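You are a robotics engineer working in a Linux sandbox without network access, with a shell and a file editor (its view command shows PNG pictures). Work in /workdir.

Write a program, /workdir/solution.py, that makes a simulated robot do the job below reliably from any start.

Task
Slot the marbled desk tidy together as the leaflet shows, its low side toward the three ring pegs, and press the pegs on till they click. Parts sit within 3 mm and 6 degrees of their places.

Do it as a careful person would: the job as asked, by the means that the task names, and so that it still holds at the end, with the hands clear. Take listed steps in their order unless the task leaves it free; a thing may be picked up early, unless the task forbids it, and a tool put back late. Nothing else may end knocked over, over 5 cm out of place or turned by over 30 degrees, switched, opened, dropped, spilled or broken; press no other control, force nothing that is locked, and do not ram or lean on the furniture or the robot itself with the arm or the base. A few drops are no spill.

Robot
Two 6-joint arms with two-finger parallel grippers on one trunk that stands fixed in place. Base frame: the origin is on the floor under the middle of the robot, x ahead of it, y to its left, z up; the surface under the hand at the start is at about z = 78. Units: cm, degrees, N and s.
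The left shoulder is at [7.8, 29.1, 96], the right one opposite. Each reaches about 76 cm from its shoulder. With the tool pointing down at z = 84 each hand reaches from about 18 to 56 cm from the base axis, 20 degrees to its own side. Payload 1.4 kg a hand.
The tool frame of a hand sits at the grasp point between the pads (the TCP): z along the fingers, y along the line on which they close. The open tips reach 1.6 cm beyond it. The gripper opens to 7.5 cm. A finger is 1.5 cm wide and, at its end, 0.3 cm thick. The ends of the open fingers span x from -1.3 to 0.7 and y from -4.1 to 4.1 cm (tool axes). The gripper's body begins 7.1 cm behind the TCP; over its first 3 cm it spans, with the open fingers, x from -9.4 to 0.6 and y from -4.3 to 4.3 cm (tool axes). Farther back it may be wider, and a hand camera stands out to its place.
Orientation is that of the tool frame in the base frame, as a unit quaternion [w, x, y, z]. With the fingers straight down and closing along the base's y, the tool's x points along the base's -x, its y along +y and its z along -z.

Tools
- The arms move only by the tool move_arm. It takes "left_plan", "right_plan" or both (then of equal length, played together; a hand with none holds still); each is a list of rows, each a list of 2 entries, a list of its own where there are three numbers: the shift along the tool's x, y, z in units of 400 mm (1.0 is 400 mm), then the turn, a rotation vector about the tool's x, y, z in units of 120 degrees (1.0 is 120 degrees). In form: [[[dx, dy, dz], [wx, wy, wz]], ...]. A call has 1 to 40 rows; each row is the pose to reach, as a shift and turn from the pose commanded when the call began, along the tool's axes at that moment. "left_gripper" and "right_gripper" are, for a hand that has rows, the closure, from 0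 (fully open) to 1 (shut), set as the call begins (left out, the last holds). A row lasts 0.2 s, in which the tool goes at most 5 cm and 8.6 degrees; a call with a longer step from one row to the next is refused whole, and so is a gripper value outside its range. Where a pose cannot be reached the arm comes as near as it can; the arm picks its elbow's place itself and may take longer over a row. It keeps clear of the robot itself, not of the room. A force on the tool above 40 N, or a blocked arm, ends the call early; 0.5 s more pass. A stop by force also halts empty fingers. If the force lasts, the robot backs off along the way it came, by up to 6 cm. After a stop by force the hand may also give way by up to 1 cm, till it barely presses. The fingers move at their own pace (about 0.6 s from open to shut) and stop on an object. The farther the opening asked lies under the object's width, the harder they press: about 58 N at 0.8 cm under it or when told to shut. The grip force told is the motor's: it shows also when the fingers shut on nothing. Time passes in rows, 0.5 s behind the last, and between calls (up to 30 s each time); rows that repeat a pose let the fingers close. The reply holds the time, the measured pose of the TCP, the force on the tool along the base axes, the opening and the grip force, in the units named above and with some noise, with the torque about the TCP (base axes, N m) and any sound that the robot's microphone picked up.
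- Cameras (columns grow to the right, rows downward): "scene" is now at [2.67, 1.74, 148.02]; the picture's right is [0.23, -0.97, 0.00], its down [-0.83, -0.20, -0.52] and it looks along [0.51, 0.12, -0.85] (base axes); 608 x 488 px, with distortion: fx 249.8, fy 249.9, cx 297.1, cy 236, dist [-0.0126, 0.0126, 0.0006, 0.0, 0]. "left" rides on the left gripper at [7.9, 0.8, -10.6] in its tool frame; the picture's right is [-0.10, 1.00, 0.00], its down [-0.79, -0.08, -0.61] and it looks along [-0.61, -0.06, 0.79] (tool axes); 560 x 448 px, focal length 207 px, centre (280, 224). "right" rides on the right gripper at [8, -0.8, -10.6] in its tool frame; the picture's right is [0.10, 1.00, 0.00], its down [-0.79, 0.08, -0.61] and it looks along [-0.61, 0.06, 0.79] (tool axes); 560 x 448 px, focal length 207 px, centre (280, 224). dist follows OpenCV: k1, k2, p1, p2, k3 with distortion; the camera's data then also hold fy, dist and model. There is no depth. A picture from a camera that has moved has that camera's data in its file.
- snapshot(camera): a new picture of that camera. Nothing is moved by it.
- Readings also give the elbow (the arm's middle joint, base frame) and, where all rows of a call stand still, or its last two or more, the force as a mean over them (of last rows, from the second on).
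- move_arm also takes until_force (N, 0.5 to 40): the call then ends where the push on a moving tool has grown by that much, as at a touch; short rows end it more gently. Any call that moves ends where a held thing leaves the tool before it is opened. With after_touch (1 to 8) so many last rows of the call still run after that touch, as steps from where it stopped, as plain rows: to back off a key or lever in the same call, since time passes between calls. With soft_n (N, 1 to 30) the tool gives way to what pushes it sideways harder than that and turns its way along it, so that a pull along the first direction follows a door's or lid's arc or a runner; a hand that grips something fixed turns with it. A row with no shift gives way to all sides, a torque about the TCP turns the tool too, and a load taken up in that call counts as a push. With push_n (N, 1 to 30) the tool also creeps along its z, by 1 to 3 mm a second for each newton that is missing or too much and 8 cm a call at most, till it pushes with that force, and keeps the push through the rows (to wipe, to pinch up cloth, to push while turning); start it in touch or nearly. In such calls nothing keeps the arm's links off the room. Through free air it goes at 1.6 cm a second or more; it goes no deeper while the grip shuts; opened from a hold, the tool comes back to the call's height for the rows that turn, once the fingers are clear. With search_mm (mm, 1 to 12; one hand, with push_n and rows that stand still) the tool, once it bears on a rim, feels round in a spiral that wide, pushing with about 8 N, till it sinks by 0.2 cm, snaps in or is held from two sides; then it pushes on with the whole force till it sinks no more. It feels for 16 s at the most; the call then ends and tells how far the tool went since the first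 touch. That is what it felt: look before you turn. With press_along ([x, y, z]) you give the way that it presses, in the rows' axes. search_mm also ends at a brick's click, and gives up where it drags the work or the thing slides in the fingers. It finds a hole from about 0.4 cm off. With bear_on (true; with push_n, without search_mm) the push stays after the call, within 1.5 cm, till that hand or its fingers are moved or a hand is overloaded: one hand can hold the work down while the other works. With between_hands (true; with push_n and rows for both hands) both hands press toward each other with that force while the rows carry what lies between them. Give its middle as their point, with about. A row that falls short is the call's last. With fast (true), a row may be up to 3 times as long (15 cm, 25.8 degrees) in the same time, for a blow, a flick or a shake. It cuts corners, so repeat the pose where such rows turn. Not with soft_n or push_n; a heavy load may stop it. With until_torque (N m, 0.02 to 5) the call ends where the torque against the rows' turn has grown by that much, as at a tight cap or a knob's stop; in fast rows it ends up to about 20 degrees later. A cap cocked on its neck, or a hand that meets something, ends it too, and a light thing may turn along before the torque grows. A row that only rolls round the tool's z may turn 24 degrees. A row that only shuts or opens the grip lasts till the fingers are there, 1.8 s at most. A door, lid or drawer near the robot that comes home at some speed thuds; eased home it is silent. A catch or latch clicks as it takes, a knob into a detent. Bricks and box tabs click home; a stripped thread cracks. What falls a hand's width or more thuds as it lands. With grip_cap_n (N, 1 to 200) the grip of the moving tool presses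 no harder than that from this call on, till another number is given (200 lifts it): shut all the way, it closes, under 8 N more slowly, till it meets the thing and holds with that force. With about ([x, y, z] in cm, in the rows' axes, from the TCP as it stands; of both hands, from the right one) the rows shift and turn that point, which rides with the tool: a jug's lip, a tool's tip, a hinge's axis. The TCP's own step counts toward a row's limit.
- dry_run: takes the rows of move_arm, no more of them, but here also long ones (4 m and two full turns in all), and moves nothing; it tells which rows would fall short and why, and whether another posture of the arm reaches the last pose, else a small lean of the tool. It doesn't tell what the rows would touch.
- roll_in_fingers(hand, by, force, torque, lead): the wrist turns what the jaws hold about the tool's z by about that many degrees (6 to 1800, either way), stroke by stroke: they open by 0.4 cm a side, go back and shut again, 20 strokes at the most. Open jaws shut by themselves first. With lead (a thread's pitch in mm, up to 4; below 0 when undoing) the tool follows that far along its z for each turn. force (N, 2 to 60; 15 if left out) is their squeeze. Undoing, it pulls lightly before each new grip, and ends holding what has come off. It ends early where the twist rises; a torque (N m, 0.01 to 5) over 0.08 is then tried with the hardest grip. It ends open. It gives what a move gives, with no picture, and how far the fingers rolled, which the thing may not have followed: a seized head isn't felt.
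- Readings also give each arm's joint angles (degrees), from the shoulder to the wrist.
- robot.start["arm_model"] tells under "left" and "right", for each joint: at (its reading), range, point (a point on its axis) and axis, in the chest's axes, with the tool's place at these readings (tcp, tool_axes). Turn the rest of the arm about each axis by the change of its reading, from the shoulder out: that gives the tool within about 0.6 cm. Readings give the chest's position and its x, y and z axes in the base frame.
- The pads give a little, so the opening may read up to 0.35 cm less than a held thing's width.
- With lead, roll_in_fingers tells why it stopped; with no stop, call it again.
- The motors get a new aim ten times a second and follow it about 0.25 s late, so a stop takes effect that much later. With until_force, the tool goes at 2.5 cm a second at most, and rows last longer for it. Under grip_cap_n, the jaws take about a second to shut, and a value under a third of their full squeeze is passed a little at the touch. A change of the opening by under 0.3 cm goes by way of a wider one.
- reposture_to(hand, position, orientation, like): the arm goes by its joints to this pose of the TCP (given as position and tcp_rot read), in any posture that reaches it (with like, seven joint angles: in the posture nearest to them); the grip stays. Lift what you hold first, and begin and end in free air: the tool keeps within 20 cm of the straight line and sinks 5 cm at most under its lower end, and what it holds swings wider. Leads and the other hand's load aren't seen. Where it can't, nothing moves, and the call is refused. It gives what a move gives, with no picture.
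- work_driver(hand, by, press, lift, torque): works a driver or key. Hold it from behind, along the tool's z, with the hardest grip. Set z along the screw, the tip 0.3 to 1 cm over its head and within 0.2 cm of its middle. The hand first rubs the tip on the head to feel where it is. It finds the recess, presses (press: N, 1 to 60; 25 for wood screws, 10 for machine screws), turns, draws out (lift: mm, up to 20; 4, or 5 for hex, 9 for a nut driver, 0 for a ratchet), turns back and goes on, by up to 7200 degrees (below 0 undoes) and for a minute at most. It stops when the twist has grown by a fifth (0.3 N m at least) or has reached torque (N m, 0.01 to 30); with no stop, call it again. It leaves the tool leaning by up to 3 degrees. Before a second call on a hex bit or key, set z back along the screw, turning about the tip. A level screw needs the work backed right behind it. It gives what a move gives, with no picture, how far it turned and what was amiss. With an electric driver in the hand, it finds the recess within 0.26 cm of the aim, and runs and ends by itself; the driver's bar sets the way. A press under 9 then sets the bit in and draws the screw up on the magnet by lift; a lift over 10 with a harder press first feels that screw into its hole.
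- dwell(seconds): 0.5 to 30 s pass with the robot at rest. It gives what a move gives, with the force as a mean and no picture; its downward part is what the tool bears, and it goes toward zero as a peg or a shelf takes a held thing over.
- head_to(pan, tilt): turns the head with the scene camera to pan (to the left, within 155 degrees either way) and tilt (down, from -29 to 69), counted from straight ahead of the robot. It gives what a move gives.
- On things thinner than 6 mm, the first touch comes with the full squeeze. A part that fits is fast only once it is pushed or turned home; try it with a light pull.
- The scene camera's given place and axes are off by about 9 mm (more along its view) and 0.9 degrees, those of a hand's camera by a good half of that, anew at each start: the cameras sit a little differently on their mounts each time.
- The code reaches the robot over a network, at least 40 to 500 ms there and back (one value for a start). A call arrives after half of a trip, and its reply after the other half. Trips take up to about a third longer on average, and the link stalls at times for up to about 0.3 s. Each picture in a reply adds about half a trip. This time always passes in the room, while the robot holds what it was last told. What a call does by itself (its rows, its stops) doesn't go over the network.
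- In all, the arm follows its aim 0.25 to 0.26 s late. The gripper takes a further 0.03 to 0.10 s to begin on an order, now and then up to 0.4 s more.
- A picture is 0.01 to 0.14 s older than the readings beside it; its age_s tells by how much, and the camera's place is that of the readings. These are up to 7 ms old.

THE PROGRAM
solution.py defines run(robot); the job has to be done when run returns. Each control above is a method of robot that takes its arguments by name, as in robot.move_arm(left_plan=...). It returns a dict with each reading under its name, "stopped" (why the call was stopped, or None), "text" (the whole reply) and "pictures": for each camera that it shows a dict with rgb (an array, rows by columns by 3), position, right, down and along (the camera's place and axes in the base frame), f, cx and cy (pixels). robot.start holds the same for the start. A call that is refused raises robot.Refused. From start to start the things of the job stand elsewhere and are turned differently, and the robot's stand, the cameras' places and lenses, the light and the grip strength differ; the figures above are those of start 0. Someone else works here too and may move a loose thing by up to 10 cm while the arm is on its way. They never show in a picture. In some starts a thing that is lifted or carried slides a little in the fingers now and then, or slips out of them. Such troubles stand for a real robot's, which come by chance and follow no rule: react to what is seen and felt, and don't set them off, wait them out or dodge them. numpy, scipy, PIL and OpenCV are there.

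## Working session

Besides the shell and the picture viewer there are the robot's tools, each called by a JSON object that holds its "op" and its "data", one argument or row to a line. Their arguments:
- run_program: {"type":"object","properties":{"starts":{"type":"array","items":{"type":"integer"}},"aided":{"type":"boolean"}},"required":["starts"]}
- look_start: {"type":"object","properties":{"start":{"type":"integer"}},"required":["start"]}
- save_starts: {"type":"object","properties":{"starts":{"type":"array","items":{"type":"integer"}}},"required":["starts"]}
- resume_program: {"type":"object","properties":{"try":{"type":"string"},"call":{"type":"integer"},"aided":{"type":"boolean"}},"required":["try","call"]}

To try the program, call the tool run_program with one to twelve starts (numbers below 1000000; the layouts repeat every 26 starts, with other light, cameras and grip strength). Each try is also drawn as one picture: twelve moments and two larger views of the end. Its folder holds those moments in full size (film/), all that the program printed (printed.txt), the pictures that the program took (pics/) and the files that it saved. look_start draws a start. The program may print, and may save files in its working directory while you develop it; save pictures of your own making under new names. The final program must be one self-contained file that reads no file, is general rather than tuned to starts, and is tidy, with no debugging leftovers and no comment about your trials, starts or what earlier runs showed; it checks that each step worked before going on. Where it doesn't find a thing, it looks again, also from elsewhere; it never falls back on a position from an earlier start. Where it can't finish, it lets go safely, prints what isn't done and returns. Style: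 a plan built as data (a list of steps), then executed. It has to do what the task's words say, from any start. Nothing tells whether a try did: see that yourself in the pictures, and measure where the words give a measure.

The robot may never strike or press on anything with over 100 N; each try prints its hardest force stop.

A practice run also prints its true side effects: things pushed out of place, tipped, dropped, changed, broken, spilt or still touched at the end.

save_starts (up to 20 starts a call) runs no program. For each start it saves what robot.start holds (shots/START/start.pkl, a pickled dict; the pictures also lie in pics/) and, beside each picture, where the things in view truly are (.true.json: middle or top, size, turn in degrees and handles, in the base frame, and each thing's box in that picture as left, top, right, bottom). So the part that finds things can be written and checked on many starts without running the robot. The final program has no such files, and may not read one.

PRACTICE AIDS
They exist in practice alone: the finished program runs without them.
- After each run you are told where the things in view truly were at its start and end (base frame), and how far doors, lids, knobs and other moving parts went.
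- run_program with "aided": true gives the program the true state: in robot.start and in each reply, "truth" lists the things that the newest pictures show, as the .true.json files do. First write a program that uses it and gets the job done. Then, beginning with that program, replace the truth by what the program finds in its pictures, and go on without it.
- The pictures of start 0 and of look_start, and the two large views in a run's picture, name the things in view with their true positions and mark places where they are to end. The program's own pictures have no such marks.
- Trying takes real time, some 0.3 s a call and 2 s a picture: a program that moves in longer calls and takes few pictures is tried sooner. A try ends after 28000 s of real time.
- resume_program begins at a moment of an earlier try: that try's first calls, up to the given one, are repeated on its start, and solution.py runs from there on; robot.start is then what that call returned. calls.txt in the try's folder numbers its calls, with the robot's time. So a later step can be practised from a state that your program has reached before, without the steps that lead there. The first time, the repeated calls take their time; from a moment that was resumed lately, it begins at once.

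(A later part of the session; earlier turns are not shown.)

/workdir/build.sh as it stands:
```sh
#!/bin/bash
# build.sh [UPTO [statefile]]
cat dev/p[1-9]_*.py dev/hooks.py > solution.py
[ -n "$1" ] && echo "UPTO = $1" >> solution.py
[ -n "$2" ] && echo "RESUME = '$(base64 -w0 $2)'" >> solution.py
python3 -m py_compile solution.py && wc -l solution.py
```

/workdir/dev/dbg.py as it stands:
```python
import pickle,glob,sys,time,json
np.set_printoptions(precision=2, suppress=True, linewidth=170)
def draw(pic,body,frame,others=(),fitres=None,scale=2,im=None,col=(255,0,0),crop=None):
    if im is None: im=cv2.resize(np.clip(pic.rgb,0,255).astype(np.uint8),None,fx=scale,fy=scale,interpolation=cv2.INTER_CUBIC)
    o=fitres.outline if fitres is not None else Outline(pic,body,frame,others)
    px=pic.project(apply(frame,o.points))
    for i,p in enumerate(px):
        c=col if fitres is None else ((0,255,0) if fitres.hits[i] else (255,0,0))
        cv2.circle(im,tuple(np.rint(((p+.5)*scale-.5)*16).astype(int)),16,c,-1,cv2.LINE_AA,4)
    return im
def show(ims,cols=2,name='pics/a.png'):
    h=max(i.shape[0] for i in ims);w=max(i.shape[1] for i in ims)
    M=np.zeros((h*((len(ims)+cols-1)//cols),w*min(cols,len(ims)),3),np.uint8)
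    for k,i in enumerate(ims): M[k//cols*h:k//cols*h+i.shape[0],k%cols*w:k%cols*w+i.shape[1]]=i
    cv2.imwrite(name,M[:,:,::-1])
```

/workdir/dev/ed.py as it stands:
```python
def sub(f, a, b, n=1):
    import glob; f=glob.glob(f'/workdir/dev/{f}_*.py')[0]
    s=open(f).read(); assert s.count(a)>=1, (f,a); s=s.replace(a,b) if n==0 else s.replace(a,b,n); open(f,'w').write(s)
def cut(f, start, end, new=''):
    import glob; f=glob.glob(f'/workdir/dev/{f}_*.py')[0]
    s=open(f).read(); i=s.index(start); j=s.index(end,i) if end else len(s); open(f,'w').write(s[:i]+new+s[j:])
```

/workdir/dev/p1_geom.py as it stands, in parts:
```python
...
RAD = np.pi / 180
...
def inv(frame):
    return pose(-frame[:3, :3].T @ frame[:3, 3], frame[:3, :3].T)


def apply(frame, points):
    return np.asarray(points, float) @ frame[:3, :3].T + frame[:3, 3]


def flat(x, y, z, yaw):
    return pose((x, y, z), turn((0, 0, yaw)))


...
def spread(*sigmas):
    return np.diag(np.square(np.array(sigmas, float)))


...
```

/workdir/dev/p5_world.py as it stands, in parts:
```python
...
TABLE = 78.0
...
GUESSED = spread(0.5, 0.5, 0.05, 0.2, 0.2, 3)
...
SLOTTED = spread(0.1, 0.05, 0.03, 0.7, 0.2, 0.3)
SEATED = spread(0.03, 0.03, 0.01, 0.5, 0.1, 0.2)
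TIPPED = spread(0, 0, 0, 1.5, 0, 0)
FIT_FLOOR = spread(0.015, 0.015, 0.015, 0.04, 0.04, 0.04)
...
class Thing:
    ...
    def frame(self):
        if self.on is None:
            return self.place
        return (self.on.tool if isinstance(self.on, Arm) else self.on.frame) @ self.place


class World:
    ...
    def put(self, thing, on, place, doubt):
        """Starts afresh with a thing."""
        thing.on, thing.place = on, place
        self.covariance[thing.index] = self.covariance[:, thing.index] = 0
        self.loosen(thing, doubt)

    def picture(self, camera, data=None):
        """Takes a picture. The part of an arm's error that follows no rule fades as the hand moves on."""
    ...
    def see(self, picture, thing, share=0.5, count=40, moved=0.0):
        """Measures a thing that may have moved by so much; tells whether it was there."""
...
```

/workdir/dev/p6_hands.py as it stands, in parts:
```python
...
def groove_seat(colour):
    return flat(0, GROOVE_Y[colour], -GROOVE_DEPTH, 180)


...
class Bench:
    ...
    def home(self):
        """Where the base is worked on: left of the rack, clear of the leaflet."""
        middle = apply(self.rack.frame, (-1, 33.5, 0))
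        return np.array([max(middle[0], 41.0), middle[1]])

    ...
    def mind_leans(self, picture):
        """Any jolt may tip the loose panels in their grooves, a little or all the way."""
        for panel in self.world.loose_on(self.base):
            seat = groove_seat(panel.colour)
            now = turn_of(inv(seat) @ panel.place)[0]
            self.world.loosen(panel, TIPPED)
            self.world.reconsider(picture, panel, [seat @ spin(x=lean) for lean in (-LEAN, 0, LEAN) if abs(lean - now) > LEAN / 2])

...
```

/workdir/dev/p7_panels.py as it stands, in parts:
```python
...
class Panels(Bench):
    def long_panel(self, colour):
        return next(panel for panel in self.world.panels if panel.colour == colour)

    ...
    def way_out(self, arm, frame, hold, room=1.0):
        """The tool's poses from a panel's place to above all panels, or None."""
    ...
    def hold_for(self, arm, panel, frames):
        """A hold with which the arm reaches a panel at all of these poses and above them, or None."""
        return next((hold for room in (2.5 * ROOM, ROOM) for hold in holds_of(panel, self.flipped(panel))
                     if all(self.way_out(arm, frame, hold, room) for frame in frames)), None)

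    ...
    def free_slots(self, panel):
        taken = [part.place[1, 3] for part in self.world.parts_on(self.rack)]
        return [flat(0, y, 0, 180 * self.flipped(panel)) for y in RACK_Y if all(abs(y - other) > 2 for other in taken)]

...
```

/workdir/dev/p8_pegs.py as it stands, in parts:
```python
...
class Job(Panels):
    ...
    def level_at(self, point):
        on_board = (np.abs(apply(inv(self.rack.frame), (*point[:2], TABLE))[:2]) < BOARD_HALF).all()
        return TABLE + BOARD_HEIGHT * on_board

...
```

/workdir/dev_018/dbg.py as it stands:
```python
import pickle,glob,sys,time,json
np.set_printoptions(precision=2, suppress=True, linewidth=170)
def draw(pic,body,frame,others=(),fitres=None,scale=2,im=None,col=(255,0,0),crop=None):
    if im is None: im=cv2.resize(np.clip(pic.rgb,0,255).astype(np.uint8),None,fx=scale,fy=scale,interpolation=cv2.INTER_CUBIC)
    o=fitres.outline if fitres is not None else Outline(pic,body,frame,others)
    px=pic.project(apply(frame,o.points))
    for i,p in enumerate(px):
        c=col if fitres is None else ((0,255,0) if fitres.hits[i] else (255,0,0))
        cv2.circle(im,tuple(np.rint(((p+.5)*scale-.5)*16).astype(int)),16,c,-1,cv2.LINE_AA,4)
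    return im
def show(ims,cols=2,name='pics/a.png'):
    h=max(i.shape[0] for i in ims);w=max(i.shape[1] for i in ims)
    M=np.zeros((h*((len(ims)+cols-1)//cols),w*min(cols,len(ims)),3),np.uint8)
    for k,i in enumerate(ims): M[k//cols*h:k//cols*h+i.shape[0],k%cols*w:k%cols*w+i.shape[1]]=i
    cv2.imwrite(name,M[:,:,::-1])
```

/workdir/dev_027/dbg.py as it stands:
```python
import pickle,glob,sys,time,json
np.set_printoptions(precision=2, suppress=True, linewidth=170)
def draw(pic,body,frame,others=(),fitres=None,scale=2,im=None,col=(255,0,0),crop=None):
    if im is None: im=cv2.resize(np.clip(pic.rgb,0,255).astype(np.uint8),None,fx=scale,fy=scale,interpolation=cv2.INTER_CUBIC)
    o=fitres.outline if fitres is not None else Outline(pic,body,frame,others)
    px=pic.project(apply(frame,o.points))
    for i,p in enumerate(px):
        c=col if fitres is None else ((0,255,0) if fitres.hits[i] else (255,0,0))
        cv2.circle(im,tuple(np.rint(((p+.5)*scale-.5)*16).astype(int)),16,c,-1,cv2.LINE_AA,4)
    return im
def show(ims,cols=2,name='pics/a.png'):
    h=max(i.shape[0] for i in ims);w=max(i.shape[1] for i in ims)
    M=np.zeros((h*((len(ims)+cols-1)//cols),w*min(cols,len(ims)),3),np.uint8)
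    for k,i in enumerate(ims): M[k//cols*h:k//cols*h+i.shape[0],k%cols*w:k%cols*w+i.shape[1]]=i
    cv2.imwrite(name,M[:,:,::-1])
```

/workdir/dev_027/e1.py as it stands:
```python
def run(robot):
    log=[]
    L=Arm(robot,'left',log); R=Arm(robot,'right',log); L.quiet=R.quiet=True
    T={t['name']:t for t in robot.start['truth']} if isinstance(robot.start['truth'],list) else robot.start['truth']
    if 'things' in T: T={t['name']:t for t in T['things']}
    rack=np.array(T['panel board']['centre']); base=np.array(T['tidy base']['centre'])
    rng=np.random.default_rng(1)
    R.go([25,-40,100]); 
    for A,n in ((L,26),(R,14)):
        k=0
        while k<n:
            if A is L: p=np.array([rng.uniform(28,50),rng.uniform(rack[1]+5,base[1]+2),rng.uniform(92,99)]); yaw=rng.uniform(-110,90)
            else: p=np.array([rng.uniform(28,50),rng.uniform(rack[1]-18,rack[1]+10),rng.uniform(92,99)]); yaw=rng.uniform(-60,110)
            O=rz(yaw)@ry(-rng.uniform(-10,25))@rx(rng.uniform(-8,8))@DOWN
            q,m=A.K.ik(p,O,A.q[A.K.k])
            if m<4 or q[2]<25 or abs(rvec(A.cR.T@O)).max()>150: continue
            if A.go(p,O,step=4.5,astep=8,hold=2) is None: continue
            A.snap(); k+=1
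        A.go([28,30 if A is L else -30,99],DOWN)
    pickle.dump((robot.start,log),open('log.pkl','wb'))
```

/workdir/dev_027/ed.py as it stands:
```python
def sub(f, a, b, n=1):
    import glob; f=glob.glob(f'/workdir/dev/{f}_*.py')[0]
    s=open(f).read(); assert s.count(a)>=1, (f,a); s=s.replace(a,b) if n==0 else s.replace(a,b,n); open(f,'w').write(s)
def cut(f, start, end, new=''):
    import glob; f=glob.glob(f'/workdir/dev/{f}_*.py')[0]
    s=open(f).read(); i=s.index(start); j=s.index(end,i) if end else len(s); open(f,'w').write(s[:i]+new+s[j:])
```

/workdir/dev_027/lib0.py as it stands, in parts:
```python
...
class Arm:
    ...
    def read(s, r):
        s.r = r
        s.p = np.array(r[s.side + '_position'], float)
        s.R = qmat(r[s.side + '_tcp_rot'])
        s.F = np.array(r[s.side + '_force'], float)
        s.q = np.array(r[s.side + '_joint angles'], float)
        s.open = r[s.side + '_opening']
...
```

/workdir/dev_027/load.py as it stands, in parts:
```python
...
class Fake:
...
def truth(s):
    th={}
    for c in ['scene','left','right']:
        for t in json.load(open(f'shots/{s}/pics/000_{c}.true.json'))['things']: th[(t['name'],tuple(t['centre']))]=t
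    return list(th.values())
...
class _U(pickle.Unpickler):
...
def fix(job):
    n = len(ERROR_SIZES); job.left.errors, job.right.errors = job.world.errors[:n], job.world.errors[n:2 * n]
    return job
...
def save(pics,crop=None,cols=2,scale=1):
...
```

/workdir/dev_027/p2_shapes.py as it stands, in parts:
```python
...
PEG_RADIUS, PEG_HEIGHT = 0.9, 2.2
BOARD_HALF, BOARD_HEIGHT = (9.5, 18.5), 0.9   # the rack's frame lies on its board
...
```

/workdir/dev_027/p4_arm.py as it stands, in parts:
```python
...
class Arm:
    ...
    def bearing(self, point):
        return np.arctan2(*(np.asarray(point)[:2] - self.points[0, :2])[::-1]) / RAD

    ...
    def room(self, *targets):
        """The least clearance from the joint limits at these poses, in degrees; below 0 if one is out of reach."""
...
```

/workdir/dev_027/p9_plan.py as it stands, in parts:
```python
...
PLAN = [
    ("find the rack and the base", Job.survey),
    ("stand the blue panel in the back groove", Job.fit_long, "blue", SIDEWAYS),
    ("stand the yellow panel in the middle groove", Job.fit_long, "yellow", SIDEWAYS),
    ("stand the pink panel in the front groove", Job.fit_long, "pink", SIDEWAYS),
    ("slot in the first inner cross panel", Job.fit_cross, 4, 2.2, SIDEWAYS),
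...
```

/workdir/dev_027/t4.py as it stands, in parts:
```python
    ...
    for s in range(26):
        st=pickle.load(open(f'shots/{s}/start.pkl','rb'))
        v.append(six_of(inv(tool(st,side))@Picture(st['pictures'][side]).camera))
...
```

```bash
cd /workdir && cat > dev/t28.py <<'EOF'
exec(open('dev/load.py').read())
import os
def raw(run,n):
    job,cam,data=_U(io.BytesIO(zlib.decompress(open(f'runs/{run}/snap{n:03d}.pkz','rb').read()))).load(); return fix(job),cam,data
def go(run,ns):
  job=raw(run,ns[0])[0]; w=job.world; ps=[]
  for n in ns:
    j,cam,data=raw(run,n)
    for s in ('left','right'):
        a,b=w.arms[s],j.world.arms[s]; a.joints,a.reading,a.opening=b.joints,b.reading,b.opening
    for x,y in zip(w.panels,j.world.panels):
        if isinstance(y.on,Arm): x.on,x.place=w.arms[y.on.side],y.place
    p=w.picture(cam,data)
    print(run,n,end=' '); job.mind_leans(p); w.see(p,job.base,.38,25); ps.append(p)
  return ps
for sd in (1.5,3):
    TIPPED=spread(0,0,0,sd,0,0)
    ps=go('027_start65',(155,156,157,158,178,179,181,182,185))
    go('026_start33',(285,286,292,294,296,298))
save([ps[i] for i in (2,3,6,7)],crop=(200,0,900,450),scale=1.2)
EOF
python3 dev/t28.py
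```

```text
027_start65 155     see left base 0.64 254 [ 0.13 -0.07  0.05  0.1   0.14  0.19] [-0.11 -0.96 -2.64] leans [-0.11 -0.96 -2.64]
027_start65 156     see right base 0.90 290 [-0.07 -0.    0.06 -0.45 -0.16 -0.35] [-0.66 -1.83 -3.28] leans [-0.76 -2.79 -5.92]
027_start65 157     see left base 0.66 293 [ 0.01  0.02  0.02 -0.15  0.04 -0.06] [-0.01  0.3   2.51] leans [-0.77 -2.49 -3.41]
027_start65 158     see right base 0.88 289 [-0.01  0.02  0.01 -0.17 -0.04 -0.02] [-0.25 -0.59 -2.69] leans [-1.02 -3.08 -6.1 ]
027_start65 178     see left base 0.77 269 [ 0.15  0.03  0.06 -0.77 -0.17 -0.09] [ 0.23 -0.92  1.72] leans [-0.79 -4.   -4.38]
027_start65 179     see right base 0.74 217 [ 0.19  0.17 -0.06 -0.46  0.17  0.38] [-0.47 -1.2  -0.76] leans [-1.25 -5.19 -5.14]
027_start65 181     see left base 0.78 303 [-0.    0.01 -0.   -0.4  -0.14  0.06] [-0.25  0.57  0.1 ] leans [-1.5  -4.62 -5.04]
027_start65 182     see right base 0.76 219 [ 0.09 -0.05 -0.05 -0.28  0.02  0.05] [-0.13 -0.8  -0.43] leans [-1.63 -5.42 -5.46]
027_start65 185     see left base 0.77 321 [ 0.01 -0.03 -0.01 -0.48 -0.08 -0.04] [-0.05  0.97  0.34] leans [-1.68 -4.45 -5.13]
026_start33 285     see left base 0.77 285 [ 0.   -0.17 -0.03 -0.43 -0.32  0.11] [-0.59 -0.81 -0.76] leans [-1.02 -2.74 -1.83]
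026_start33 286     see right base 0.63 206 [-0.    0.39 -0.09  0.06  0.29  0.25] [-1.56 -1.71 -1.19] leans [-2.58 -4.44 -3.02]
026_start33 292     see left base 0.77 318 [ 0.11 -0.09  0.02 -0.37 -0.11  0.14] [0.79 0.92 0.53] leans [-1.8  -3.52 -2.49]
026_start33 294     see left base 0.76 314 [-0.06  0.09  0.02 -0.13 -0.02 -0.26] [-4.48  0.44 -0.05] leans [-6.27 -3.08 -2.53]
026_start33 296     see left base 0.81 344 [-0.    0.04  0.04 -0.2  -0.09  0.02] [-0.72 -2.02  3.96] leans [-6.99 -5.11  1.42]
026_start33 298     see left base 0.86 382 [-0.03  0.02 -0.02 -0.11 -0.09  0.01] [-0.17 -1.98 -0.22] leans [-7.16 -7.08  1.21]
027_start65 155     see left base 0.64 255 [ 0.13 -0.06  0.06 -0.04  0.14  0.19] [-0.32 -1.21 -2.9 ] leans [-0.32 -1.21 -2.9 ]
027_start65 156     see right base 0.88 288 [-0.06 -0.05 -0.   -0.25 -0.14 -0.33] [-0.52 -2.95 -4.03] leans [-0.84 -4.16 -6.93]
027_start65 157     see left base 0.66 295 [ 0.    0.01  0.01 -0.15  0.04 -0.06] [0.1  1.67 3.57] leans [-0.74 -2.49 -3.36]
027_start65 158     see right base 0.87 285 [ 0.01 -0.01 -0.   -0.15 -0.04 -0.02] [-0.26 -1.35 -3.33] leans [-1.   -3.84 -6.69]
027_start65 178     see left base 0.76 266 [ 0.15  0.01  0.07 -0.67 -0.15 -0.11] [0.59 0.15 2.7 ] leans [-0.41 -3.69 -3.99]
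027_start65 179     see right base 0.75 217 [ 0.21  0.17 -0.06 -0.52  0.16  0.39] [-0.83 -1.75 -1.2 ] leans [-1.23 -5.44 -5.19]
027_start65 181     see left base 0.77 299 [-0.    0.03 -0.01 -0.47 -0.15  0.06] [-0.1   0.95  0.31] leans [-1.34 -4.49 -4.88]
027_start65 182     see right base 0.76 219 [ 0.1  -0.05 -0.06 -0.3   0.02  0.04] [-0.29 -1.1  -0.64] leans [-1.63 -5.59 -5.52]
027_start65 185     see left base 0.77 320 [ 0.01 -0.03 -0.01 -0.53 -0.09 -0.04] [0.04 1.26 0.5 ] leans [-1.59 -4.33 -5.02]
026_start33 285     see left base 0.78 290 [ 0.   -0.15 -0.04 -0.48 -0.33  0.11] [-0.75 -1.08 -0.94] leans [-1.17 -3.   -2.01]
026_start33 286     see right base 0.66 211 [ 0.05  0.37 -0.13  0.05  0.26  0.3 ] [-1.69 -2.42 -1.45] leans [-2.86 -5.43 -3.45]
026_start33 292     see left base 0.77 317 [ 0.11 -0.1   0.03 -0.35 -0.1   0.14] [1.1  2.   1.02] leans [-1.76 -3.43 -2.43]
026_start33 294     see left base 0.76 315 [-0.06  0.11  0.02 -0.18 -0.02 -0.26] [-4.67  0.26 -0.24] leans [-6.43 -3.17 -2.68]
026_start33 296     see left base 0.81 342 [-0.01  0.03  0.04 -0.18 -0.08  0.01] [-0.57 -1.97  4.13] leans [-7.   -5.14  1.45]
026_start33 298     see left base 0.86 381 [-0.03  0.02 -0.03 -0.09 -0.08  0.01] [-0.15 -2.02 -0.24] leans [-7.15 -7.16  1.21]
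```

View /workdir/pics/a.png

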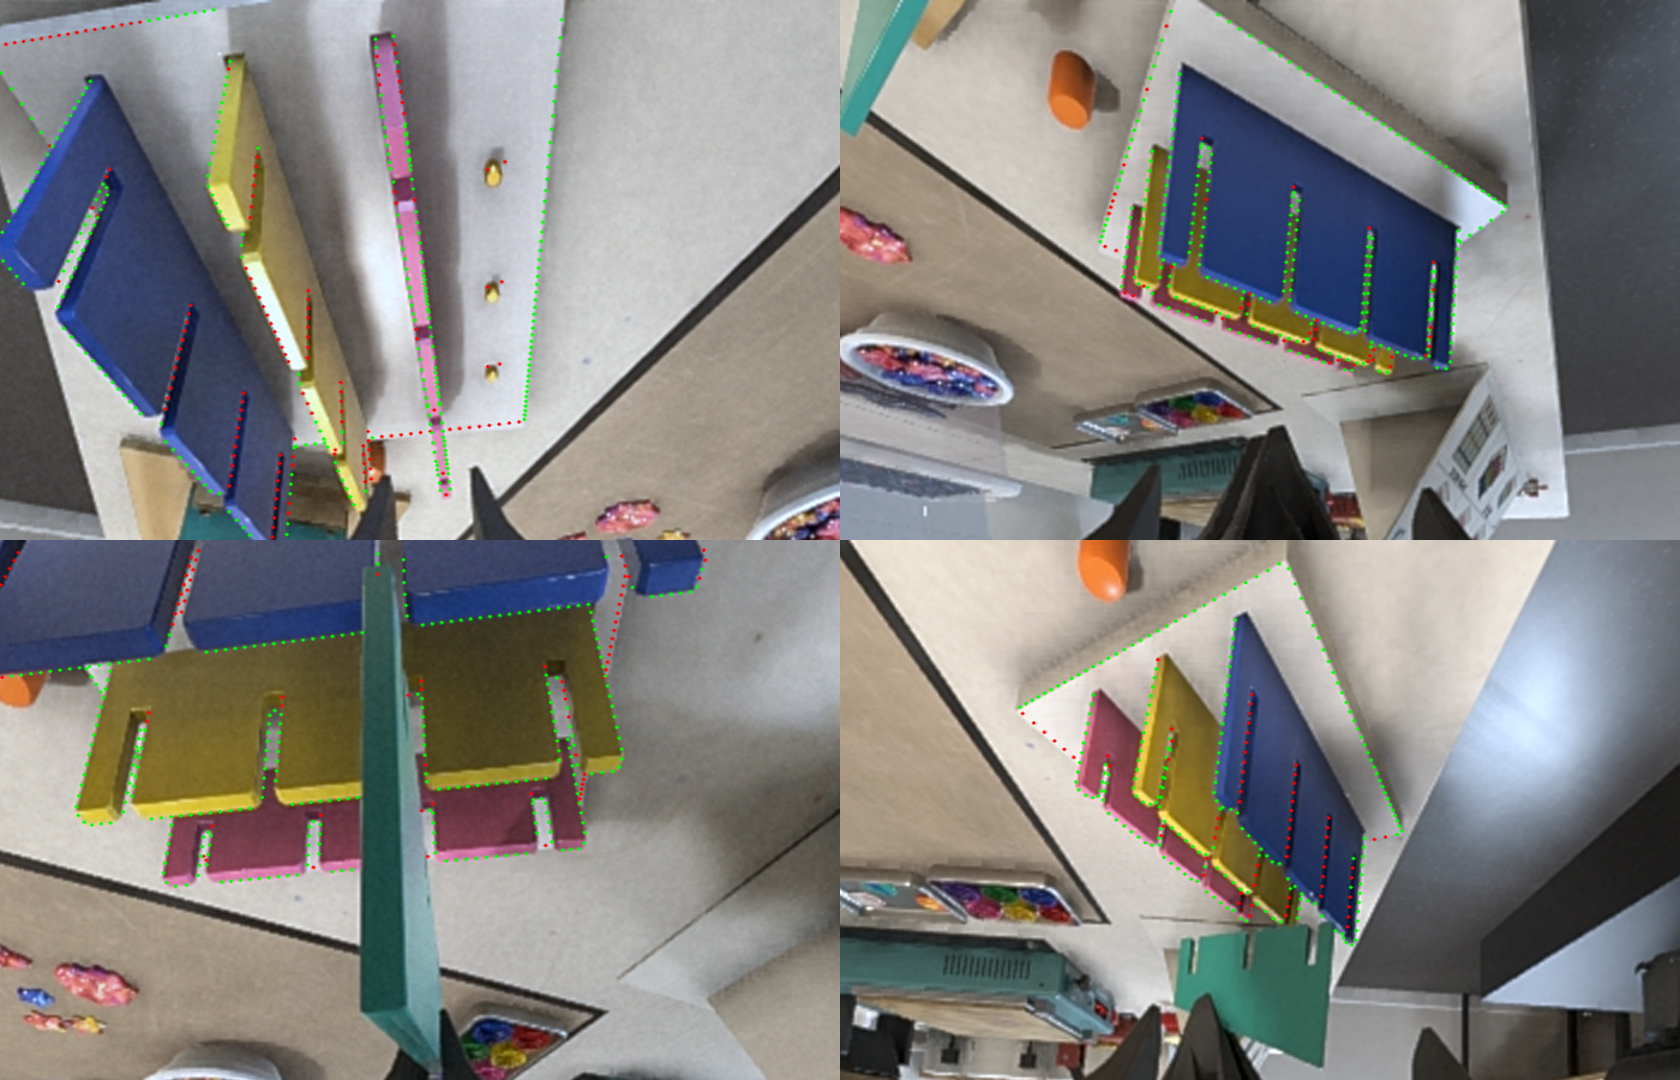

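```bash
cd /workdir && python3 - <<'EOF'
exec(open('dev/ed.py').read())
sub('p5','TIPPED = spread(0, 0, 0, 1.5, 0, 0)','TIPPED = spread(0, 0, 0, 2, 0, 0)')
EOF
cat > dev/t29.py <<'EOF'
exec(open('dev/load.py').read())
def note(*a): pass
def setup(s):
    job=Job(Fake(pickle.load(open(f'shots/{s}/start.pkl','rb')))); w=job.world; T=truth(s)
    r=[t for t in T if t['name']=='panel board'][0]
    w.put(w.rack,None,flat(*r['centre'][:2],78.9,r['yaw']+90),GUESSED)
    return job
for s in map(int,sys.argv[1:]):
    job=setup(s); w=job.world; out=[]; t0=time.time(); L=job.left
    for name,action,*d in PLAN[1:8]:
        w.put(w.base,None,flat(*job.home(),79.5,L.bearing(job.home())+d[-1]-90),GUESSED)
        if action is Job.fit_long: panel,seat=job.long_panel(d[0]),groove_seat(d[0])
        else: panel,seat=w.panels[d[0]],flat(d[1],1.2,.05,90)
        f=''
        hold=job.hold_for(L,panel,[panel.frame,w.base.frame@seat])
        if hold is None:
            f='F'
            pl=next((p for p in job.free_slots(panel) if job.hold_for(L,panel,[w.rack.frame@p]) is not None and job.hold_for(job.right,panel,[panel.frame,w.rack.frame@p]) is not None),None)
            if pl is None: out.append('NONE'); continue
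            panel.place=pl; hold=job.hold_for(L,panel,[panel.frame,w.base.frame@seat])
        a,b=job.way_out(L,panel.frame,hold),job.way_out(L,w.base.frame@seat,hold)
        d=lambda way:'%.0f/%.0f'%((way[2]@inv(hold))[2,3],np.linalg.norm((way[2]-way[0])[:2,3]))
        out.append(f+'t%d r%d '%(round(np.arcsin(abs(hold[0,2]))/RAD),L.room(*a,*b))+d(a)+' '+d(b))
        w.put(panel,w.base,seat,SLOTTED)
    print(s,' | '.join(out),'%.0fs'%(time.time()-t0),flush=True)
EOF
(python3 dev/t29.py $(seq 0 12) > /tmp/a.txt & python3 dev/t29.py $(seq 13 25) > /tmp/b.txt; wait; cat /tmp/a.txt /tmp/b.txt)
```

```text
0 t25 r24 92/0 92/0 | t25 r9 91/9 92/0 | t25 r20 92/0 92/0 | t25 r14 92/6 92/0 | t25 r35 92/0 92/0 | t25 r28 92/0 92/0 | t35 r10 92/9 92/0 1s
1 t25 r24 92/0 92/0 | t25 r9 91/9 92/0 | t25 r20 92/0 92/0 | t25 r14 92/6 92/0 | t25 r35 92/0 92/0 | t25 r28 92/0 92/0 | t35 r10 92/9 92/0 1s
2 t30 r12 92/6 92/0 | Ft30 r18 92/6 92/0 | t45 r19 92/6 92/0 | Ft30 r16 92/6 92/0 | t25 r13 92/0 92/0 | t30 r13 92/6 92/0 | Ft25 r13 92/0 92/0 2s
3 t25 r22 92/0 92/0 | t40 r10 92/6 92/0 | t25 r16 92/0 92/0 | t25 r9 92/9 92/0 | t25 r32 92/0 92/0 | t25 r24 92/0 92/0 | t45 r9 89/9 92/0 3s
4 t25 r26 92/0 92/0 | t30 r9 92/3 92/0 | t25 r24 92/0 92/0 | t25 r13 92/0 92/0 | t25 r34 92/0 92/0 | t25 r28 92/0 92/0 | t40 r9 92/0 92/0 1s
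5 t25 r9 92/6 92/0 | Ft25 r14 92/6 92/0 | t40 r22 92/6 92/0 | Ft25 r13 92/6 92/0 | t25 r21 92/0 92/0 | t25 r10 92/6 92/0 | Ft25 r21 92/0 92/0 2s
6 t35 r16 92/9 92/0 | Ft35 r16 92/6 92/0 | Ft35 r21 92/6 92/0 | Ft40 r27 92/6 92/0 | t25 r12 92/3 92/0 | t40 r17 92/6 92/0 | Ft25 r12 92/3 92/0 3s
7 t25 r9 92/6 92/0 | Ft25 r14 92/6 92/0 | t40 r22 92/6 92/0 | Ft25 r13 92/6 92/0 | t25 r21 92/0 92/0 | t25 r10 92/6 92/0 | Ft25 r21 92/0 92/0 2s
8 t35 r11 92/9 92/0 | Ft30 r9 92/9 92/0 | Ft25 r10 92/12 92/0 | Ft30 r10 92/9 92/0 | t25 r12 92/0 92/0 | t40 r10 92/9 92/0 | Ft25 r12 92/0 92/0 4s
9 t25 r14 92/3 92/0 | t45 r12 92/9 92/0 | t30 r17 92/6 92/0 | t45 r26 92/6 92/0 | t25 r27 92/0 92/0 | t25 r10 92/0 92/0 | Ft25 r27 92/0 92/0 1s
10 t25 r27 92/0 92/0 | t25 r11 92/3 92/0 | t25 r27 92/0 92/0 | t25 r15 92/0 92/0 | t25 r35 92/0 92/0 | t25 r32 92/0 92/0 | t25 r10 92/6 92/0 1s
11 t25 r27 92/0 92/0 | t25 r11 92/3 92/0 | t25 r27 92/0 92/0 | t25 r15 92/0 92/0 | t25 r35 92/0 92/0 | t25 r32 92/0 92/0 | t25 r10 92/6 92/0 1s
12 t25 r14 92/3 92/0 | t45 r19 92/9 92/0 | t30 r19 92/6 92/0 | t40 r10 92/6 92/0 | t25 r27 92/0 92/0 | t25 r11 92/0 92/0 | Ft25 r27 92/0 92/0 1s
13 t25 r16 92/0 92/0 | t45 r7 89/12 92/0 | t25 r11 92/6 92/0 | t35 r9 92/12 92/0 | t25 r29 92/0 92/0 | t25 r17 92/0 92/0 | Ft25 r29 92/0 92/0 4s
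14 t25 r10 92/0 92/0 | Ft25 r15 92/0 92/0 | t25 r9 92/9 92/0 | t45 r14 92/6 92/0 | t25 r27 92/0 92/0 | t25 r12 92/0 92/0 | Ft25 r27 92/0 92/0 2s
15 t35 r15 92/9 92/0 | Ft35 r16 92/6 92/0 | Ft35 r21 92/6 92/0 | Ft35 r15 92/9 92/0 | t25 r12 92/3 92/0 | t40 r16 92/6 92/0 | Ft25 r12 92/3 92/0 3s
16 t25 r18 92/0 92/0 | t35 r15 92/9 92/0 | t25 r16 92/3 92/0 | t30 r13 92/6 92/0 | t25 r32 92/0 92/0 | t25 r23 92/0 92/0 | t45 r18 92/6 92/0 1s
17 t45 r13 92/6 92/0 | Ft45 r23 92/6 92/0 | Ft40 r12 92/6 92/0 | Ft45 r16 92/6 92/0 | t25 r13 92/9 92/0 | Ft25 r13 92/9 92/0 | Ft25 r13 92/9 92/0 4s
18 t25 r28 92/0 92/0 | t25 r9 92/3 92/0 | t25 r27 92/0 92/0 | t25 r16 92/0 92/0 | t25 r36 92/0 92/0 | t25 r31 92/0 92/0 | t25 r9 92/12 92/0 1s
19 t25 r27 92/0 92/0 | t25 r15 92/3 92/0 | t25 r28 92/0 92/0 | t25 r18 92/0 92/0 | t25 r35 92/0 92/0 | t25 r33 92/0 92/0 | t25 r11 92/3 92/0 1s
20 t25 r13 92/0 92/0 | t45 r14 92/9 92/0 | t25 r12 92/6 92/0 | t40 r22 92/6 92/0 | t25 r29 92/0 92/0 | t25 r16 92/0 92/0 | Ft25 r29 92/0 92/0 1s
21 t25 r24 92/0 92/0 | t25 r9 91/9 92/0 | t25 r20 92/0 92/0 | t25 r14 92/6 92/0 | t25 r35 92/0 92/0 | t25 r27 92/0 92/0 | t35 r10 92/9 92/0 1s
22 t25 r27 92/0 92/0 | t25 r10 92/9 92/0 | t25 r25 92/0 92/0 | t25 r12 92/0 92/0 | t25 r35 92/0 92/0 | t25 r29 92/0 92/0 | t35 r9 92/3 92/0 1s
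23 t25 r19 92/0 92/0 | t35 r15 92/6 92/0 | t25 r10 92/0 92/0 | t30 r18 92/6 92/0 | t25 r33 92/0 92/0 | t25 r25 92/0 92/0 | t40 r15 92/6 92/0 1s
24 t25 r15 92/3 92/0 | t45 r11 92/9 92/0 | t25 r14 92/9 92/0 | t40 r17 92/9 92/0 | t25 r28 92/0 92/0 | t25 r12 92/0 92/0 | Ft25 r28 92/0 92/0 1s
25 t25 r13 92/0 92/0 | t40 r16 92/9 92/0 | t25 r17 92/6 92/0 | t35 r19 92/6 92/0 | t25 r30 92/0 92/0 | t25 r19 92/0 92/0 | t45 r8 92/9 92/0 1s
```

```bash
cd /workdir && (python3 dev/t14.py $(seq 0 12) > /tmp/a.txt & python3 dev/t14.py $(seq 13 25) > /tmp/b.txt; wait; cat /tmp/a.txt /tmp/b.txt); cat > dev/t30.py <<'EOF'
exec(open('dev/load.py').read())
for s in range(26):
    T=truth(s); r=[t for t in T if t['name']=='panel board'][0]; R=flat(*r['centre'][:2],78.9,r['yaw']+90)
    print(s,np.array(r['centre'][:2]),[ (tuple(np.round(apply(inv(R),t['centre']),1).tolist())) for t in T if t['name']=='ring peg'])
EOF
python3 dev/t30.py
```

```text
0 [30, 25, 35, 20, 40] ['L35/25', 'L30/0', 'L30/0'] 0s
1 [30, 25, 35, 20, 40] ['L30/0', 'right', 'L30/0'] 3s
2 [30, 25, 35, 20, 40] ['L30/0', 'L40/0', 'right'] 3s
3 [30, 25, 35, 20, 40] ['L30/50', 'right', 'L30/0'] 2s
4 [30, 25, 35, 20, 40] ['L30/0', 'L30/0', 'L30/0'] 0s
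5 [30, 25, 35, 20, 40] ['right', 'L35/-25', 'right'] 3s
6 [30, 25, 35, 20, 40] ['right', 'right', 'right'] 7s
7 [30, 25, 35, 20, 40] ['L30/0', 'L40/50', 'right'] 2s
8 [30, 25, 35, 20, 40] ['right', 'L35/0', 'right'] 6s
9 [30, 25, 35, 20, 40] ['right', 'right', 'L30/0'] 5s
10 [30, 25, 35, 20, 40] ['L30/0', 'right', 'L35/0'] 1s
11 [30, 25, 35, 20, 40] ['L30/0', 'L30/0', 'L35/0'] 0s
12 [30, 25, 35, 20, 40] ['right', 'right', 'right'] 8s
13 [30, 25, 35, 20, 40] ['right', 'right', 'left'] 5s
14 [30, 25, 35, 20, 40] ['L30/0', 'right', 'L30/0'] 1s
15 [30, 25, 35, 20, 40] ['right', 'L30/0', 'right'] 5s
16 [30, 25, 35, 20, 40] ['L30/0', 'right', 'L30/0'] 1s
17 [30, 25, 35, 20, 40] ['L30/0', 'right', 'right'] 6s
18 [30, 25, 35, 20, 40] ['L30/0', 'right', 'L35/0'] 3s
19 [30, 25, 35, 20, 40] ['L30/0', 'L30/0', 'L30/0'] 0s
20 [30, 25, 35, 20, 40] ['right', 'right', 'L30/0'] 5s
21 [30, 25, 35, 20, 40] ['L30/0', 'L30/0', 'L30/0'] 0s
22 [30, 25, 35, 20, 40] ['L30/0', 'right', 'L30/0'] 1s
23 [30, 25, 35, 20, 40] ['L30/0', 'L40/0', 'L30/0'] 0s
24 [30, 25, 35, 20, 40] ['right', 'right', 'L30/0'] 2s
25 [30, 25, 35, 20, 40] ['NONE', 'L30/0', 'L30/0'] 1s
0 [43.5 -3.5] [(11.0, -5.0, 0.2), (-11.7, -6.6, 0.2), (-13.5, -11.9, 0.2)]
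1 [43.5 -3.5] [(-11.9, -4.2, 0.2), (7.9, -17.5, 1.1), (-5.8, -15.6, 1.1)]
2 [ 49.6 -15.6] [(-13.1, 4.8, 0.2), (-14.3, -12.8, 0.2), (8.3, -13.9, 1.1)]
3 [38.5 -8.5] [(-11.3, -10.0, 0.2), (11.3, -10.4, 0.2), (-11.6, -16.6, 0.2)]
4 [34.6 -4.8] [(-7.8, -15.9, 1.1), (-3.6, -14.6, 1.1), (15.0, 9.3, 0.2)]
5 [ 48.5 -13.5] [(11.2, -5.3, 0.2), (-11.5, -5.3, 0.2), (2.9, -13.9, 1.1)]
6 [ 47.2 -21.1] [(-2.9, -14.4, 1.1), (12.5, -1.1, 0.2), (-8.9, -11.7, 1.1)]
7 [ 48.5 -13.5] [(-12.7, 1.5, 0.2), (-11.0, -7.9, 0.2), (-11.1, -15.2, 0.2)]
8 [ 42.5 -21.7] [(11.9, 8.1, 0.2), (-8.2, -2.4, 1.1), (8.4, -0.5, 1.1)]
9 [ 46.  -11.6] [(14.4, -6.3, 0.2), (13.6, -2.0, 0.2), (-8.6, -3.8, 1.1)]
10 [43.5  1.5] [(-11.8, -6.0, 0.2), (10.9, -15.3, 0.2), (-11.3, 8.8, 0.2)]
11 [44.7  2.6] [(-7.6, -17.1, 1.1), (-11.9, 13.9, 0.2), (5.8, -16.1, 1.1)]
12 [48.  -9.4] [(12.4, -12.2, 0.2), (11.8, -4.2, 0.2), (5.5, -16.1, 1.1)]
13 [ 40.8 -11.3] [(-5.0, -13.3, 1.1), (9.5, -9.9, 1.1), (5.3, 22.5, 0.2)]
14 [ 44.3 -11.6] [(-12.4, 5.0, 0.2), (11.0, -2.5, 0.0), (-14.1, -7.9, 0.2)]
15 [ 49.7 -18.7] [(8.7, 6.2, 1.1), (-13.8, 2.9, 0.2), (-13.7, -13.4, 0.2)]
16 [48.5 -3.5] [(-8.0, -13.1, 1.1), (11.3, -11.4, 0.2), (-11.6, 12.7, 0.2)]
17 [ 50.1 -22. ] [(-13.2, -0.2, 0.2), (9.0, -0.9, 1.1), (-12.6, -8.3, 0.2)]
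18 [40.6 -0.4] [(7.9, -9.4, 1.1), (12.6, -14.3, 0.2), (7.4, -15.8, 1.1)]
19 [42.6  1.4] [(-11.5, 0.2, -0.1), (11.3, 3.4, 0.2), (-3.2, -16.8, 1.1)]
20 [45.8 -9.3] [(13.3, -4.6, 0.2), (1.0, -15.4, 1.1), (-8.2, -10.9, 1.1)]
21 [43.5 -3.5] [(-11.6, 10.2, 0.2), (-12.6, -17.1, 0.2), (-14.1, -8.7, 0.2)]
22 [38.5 -3.5] [(-13.2, -3.5, 0.2), (10.9, -15.4, 0.2), (-1.5, -14.2, 1.1)]
23 [48.7 -2. ] [(-4.4, -15.0, 1.1), (-0.3, -14.9, 1.1), (-12.1, -12.5, 0.2)]
24 [47.8 -9.1] [(11.3, -13.9, -0.1), (11.4, 3.8, 0.2), (-12.7, -3.4, 0.2)]
25 [49.4 -4.8] [(-9.5, -16.9, 1.1), (-14.1, -11.2, 0.2), (-13.3, -4.2, 0.2)]
```

```bash
cd /workdir && python3 - <<'EOF'
exec(open('dev/ed.py').read())
sub('p8','''        on_board = (np.abs(apply(inv(self.rack.frame), (*point[:2], TABLE))[:2]) < BOARD_HALF).all()
        return TABLE + BOARD_HEIGHT * on_board''','''        """The height of what a peg at that point rests on."""
        beyond = np.abs(apply(inv(self.rack.frame), (*point[:2], TABLE))[:2]) - BOARD_HALF
        return TABLE + BOARD_HEIGHT * (beyond.max() < 0.7 * PEG_RADIUS)''')
EOF
python3 dev/t14.py 25 13; ./build.sh
```

```text
25 [30, 25, 35, 20, 40] ['L35/0', 'L30/0', 'L30/0'] 0s
13 [30, 25, 35, 20, 40] ['right', 'right', 'left'] 5s
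2001 solution.py
```

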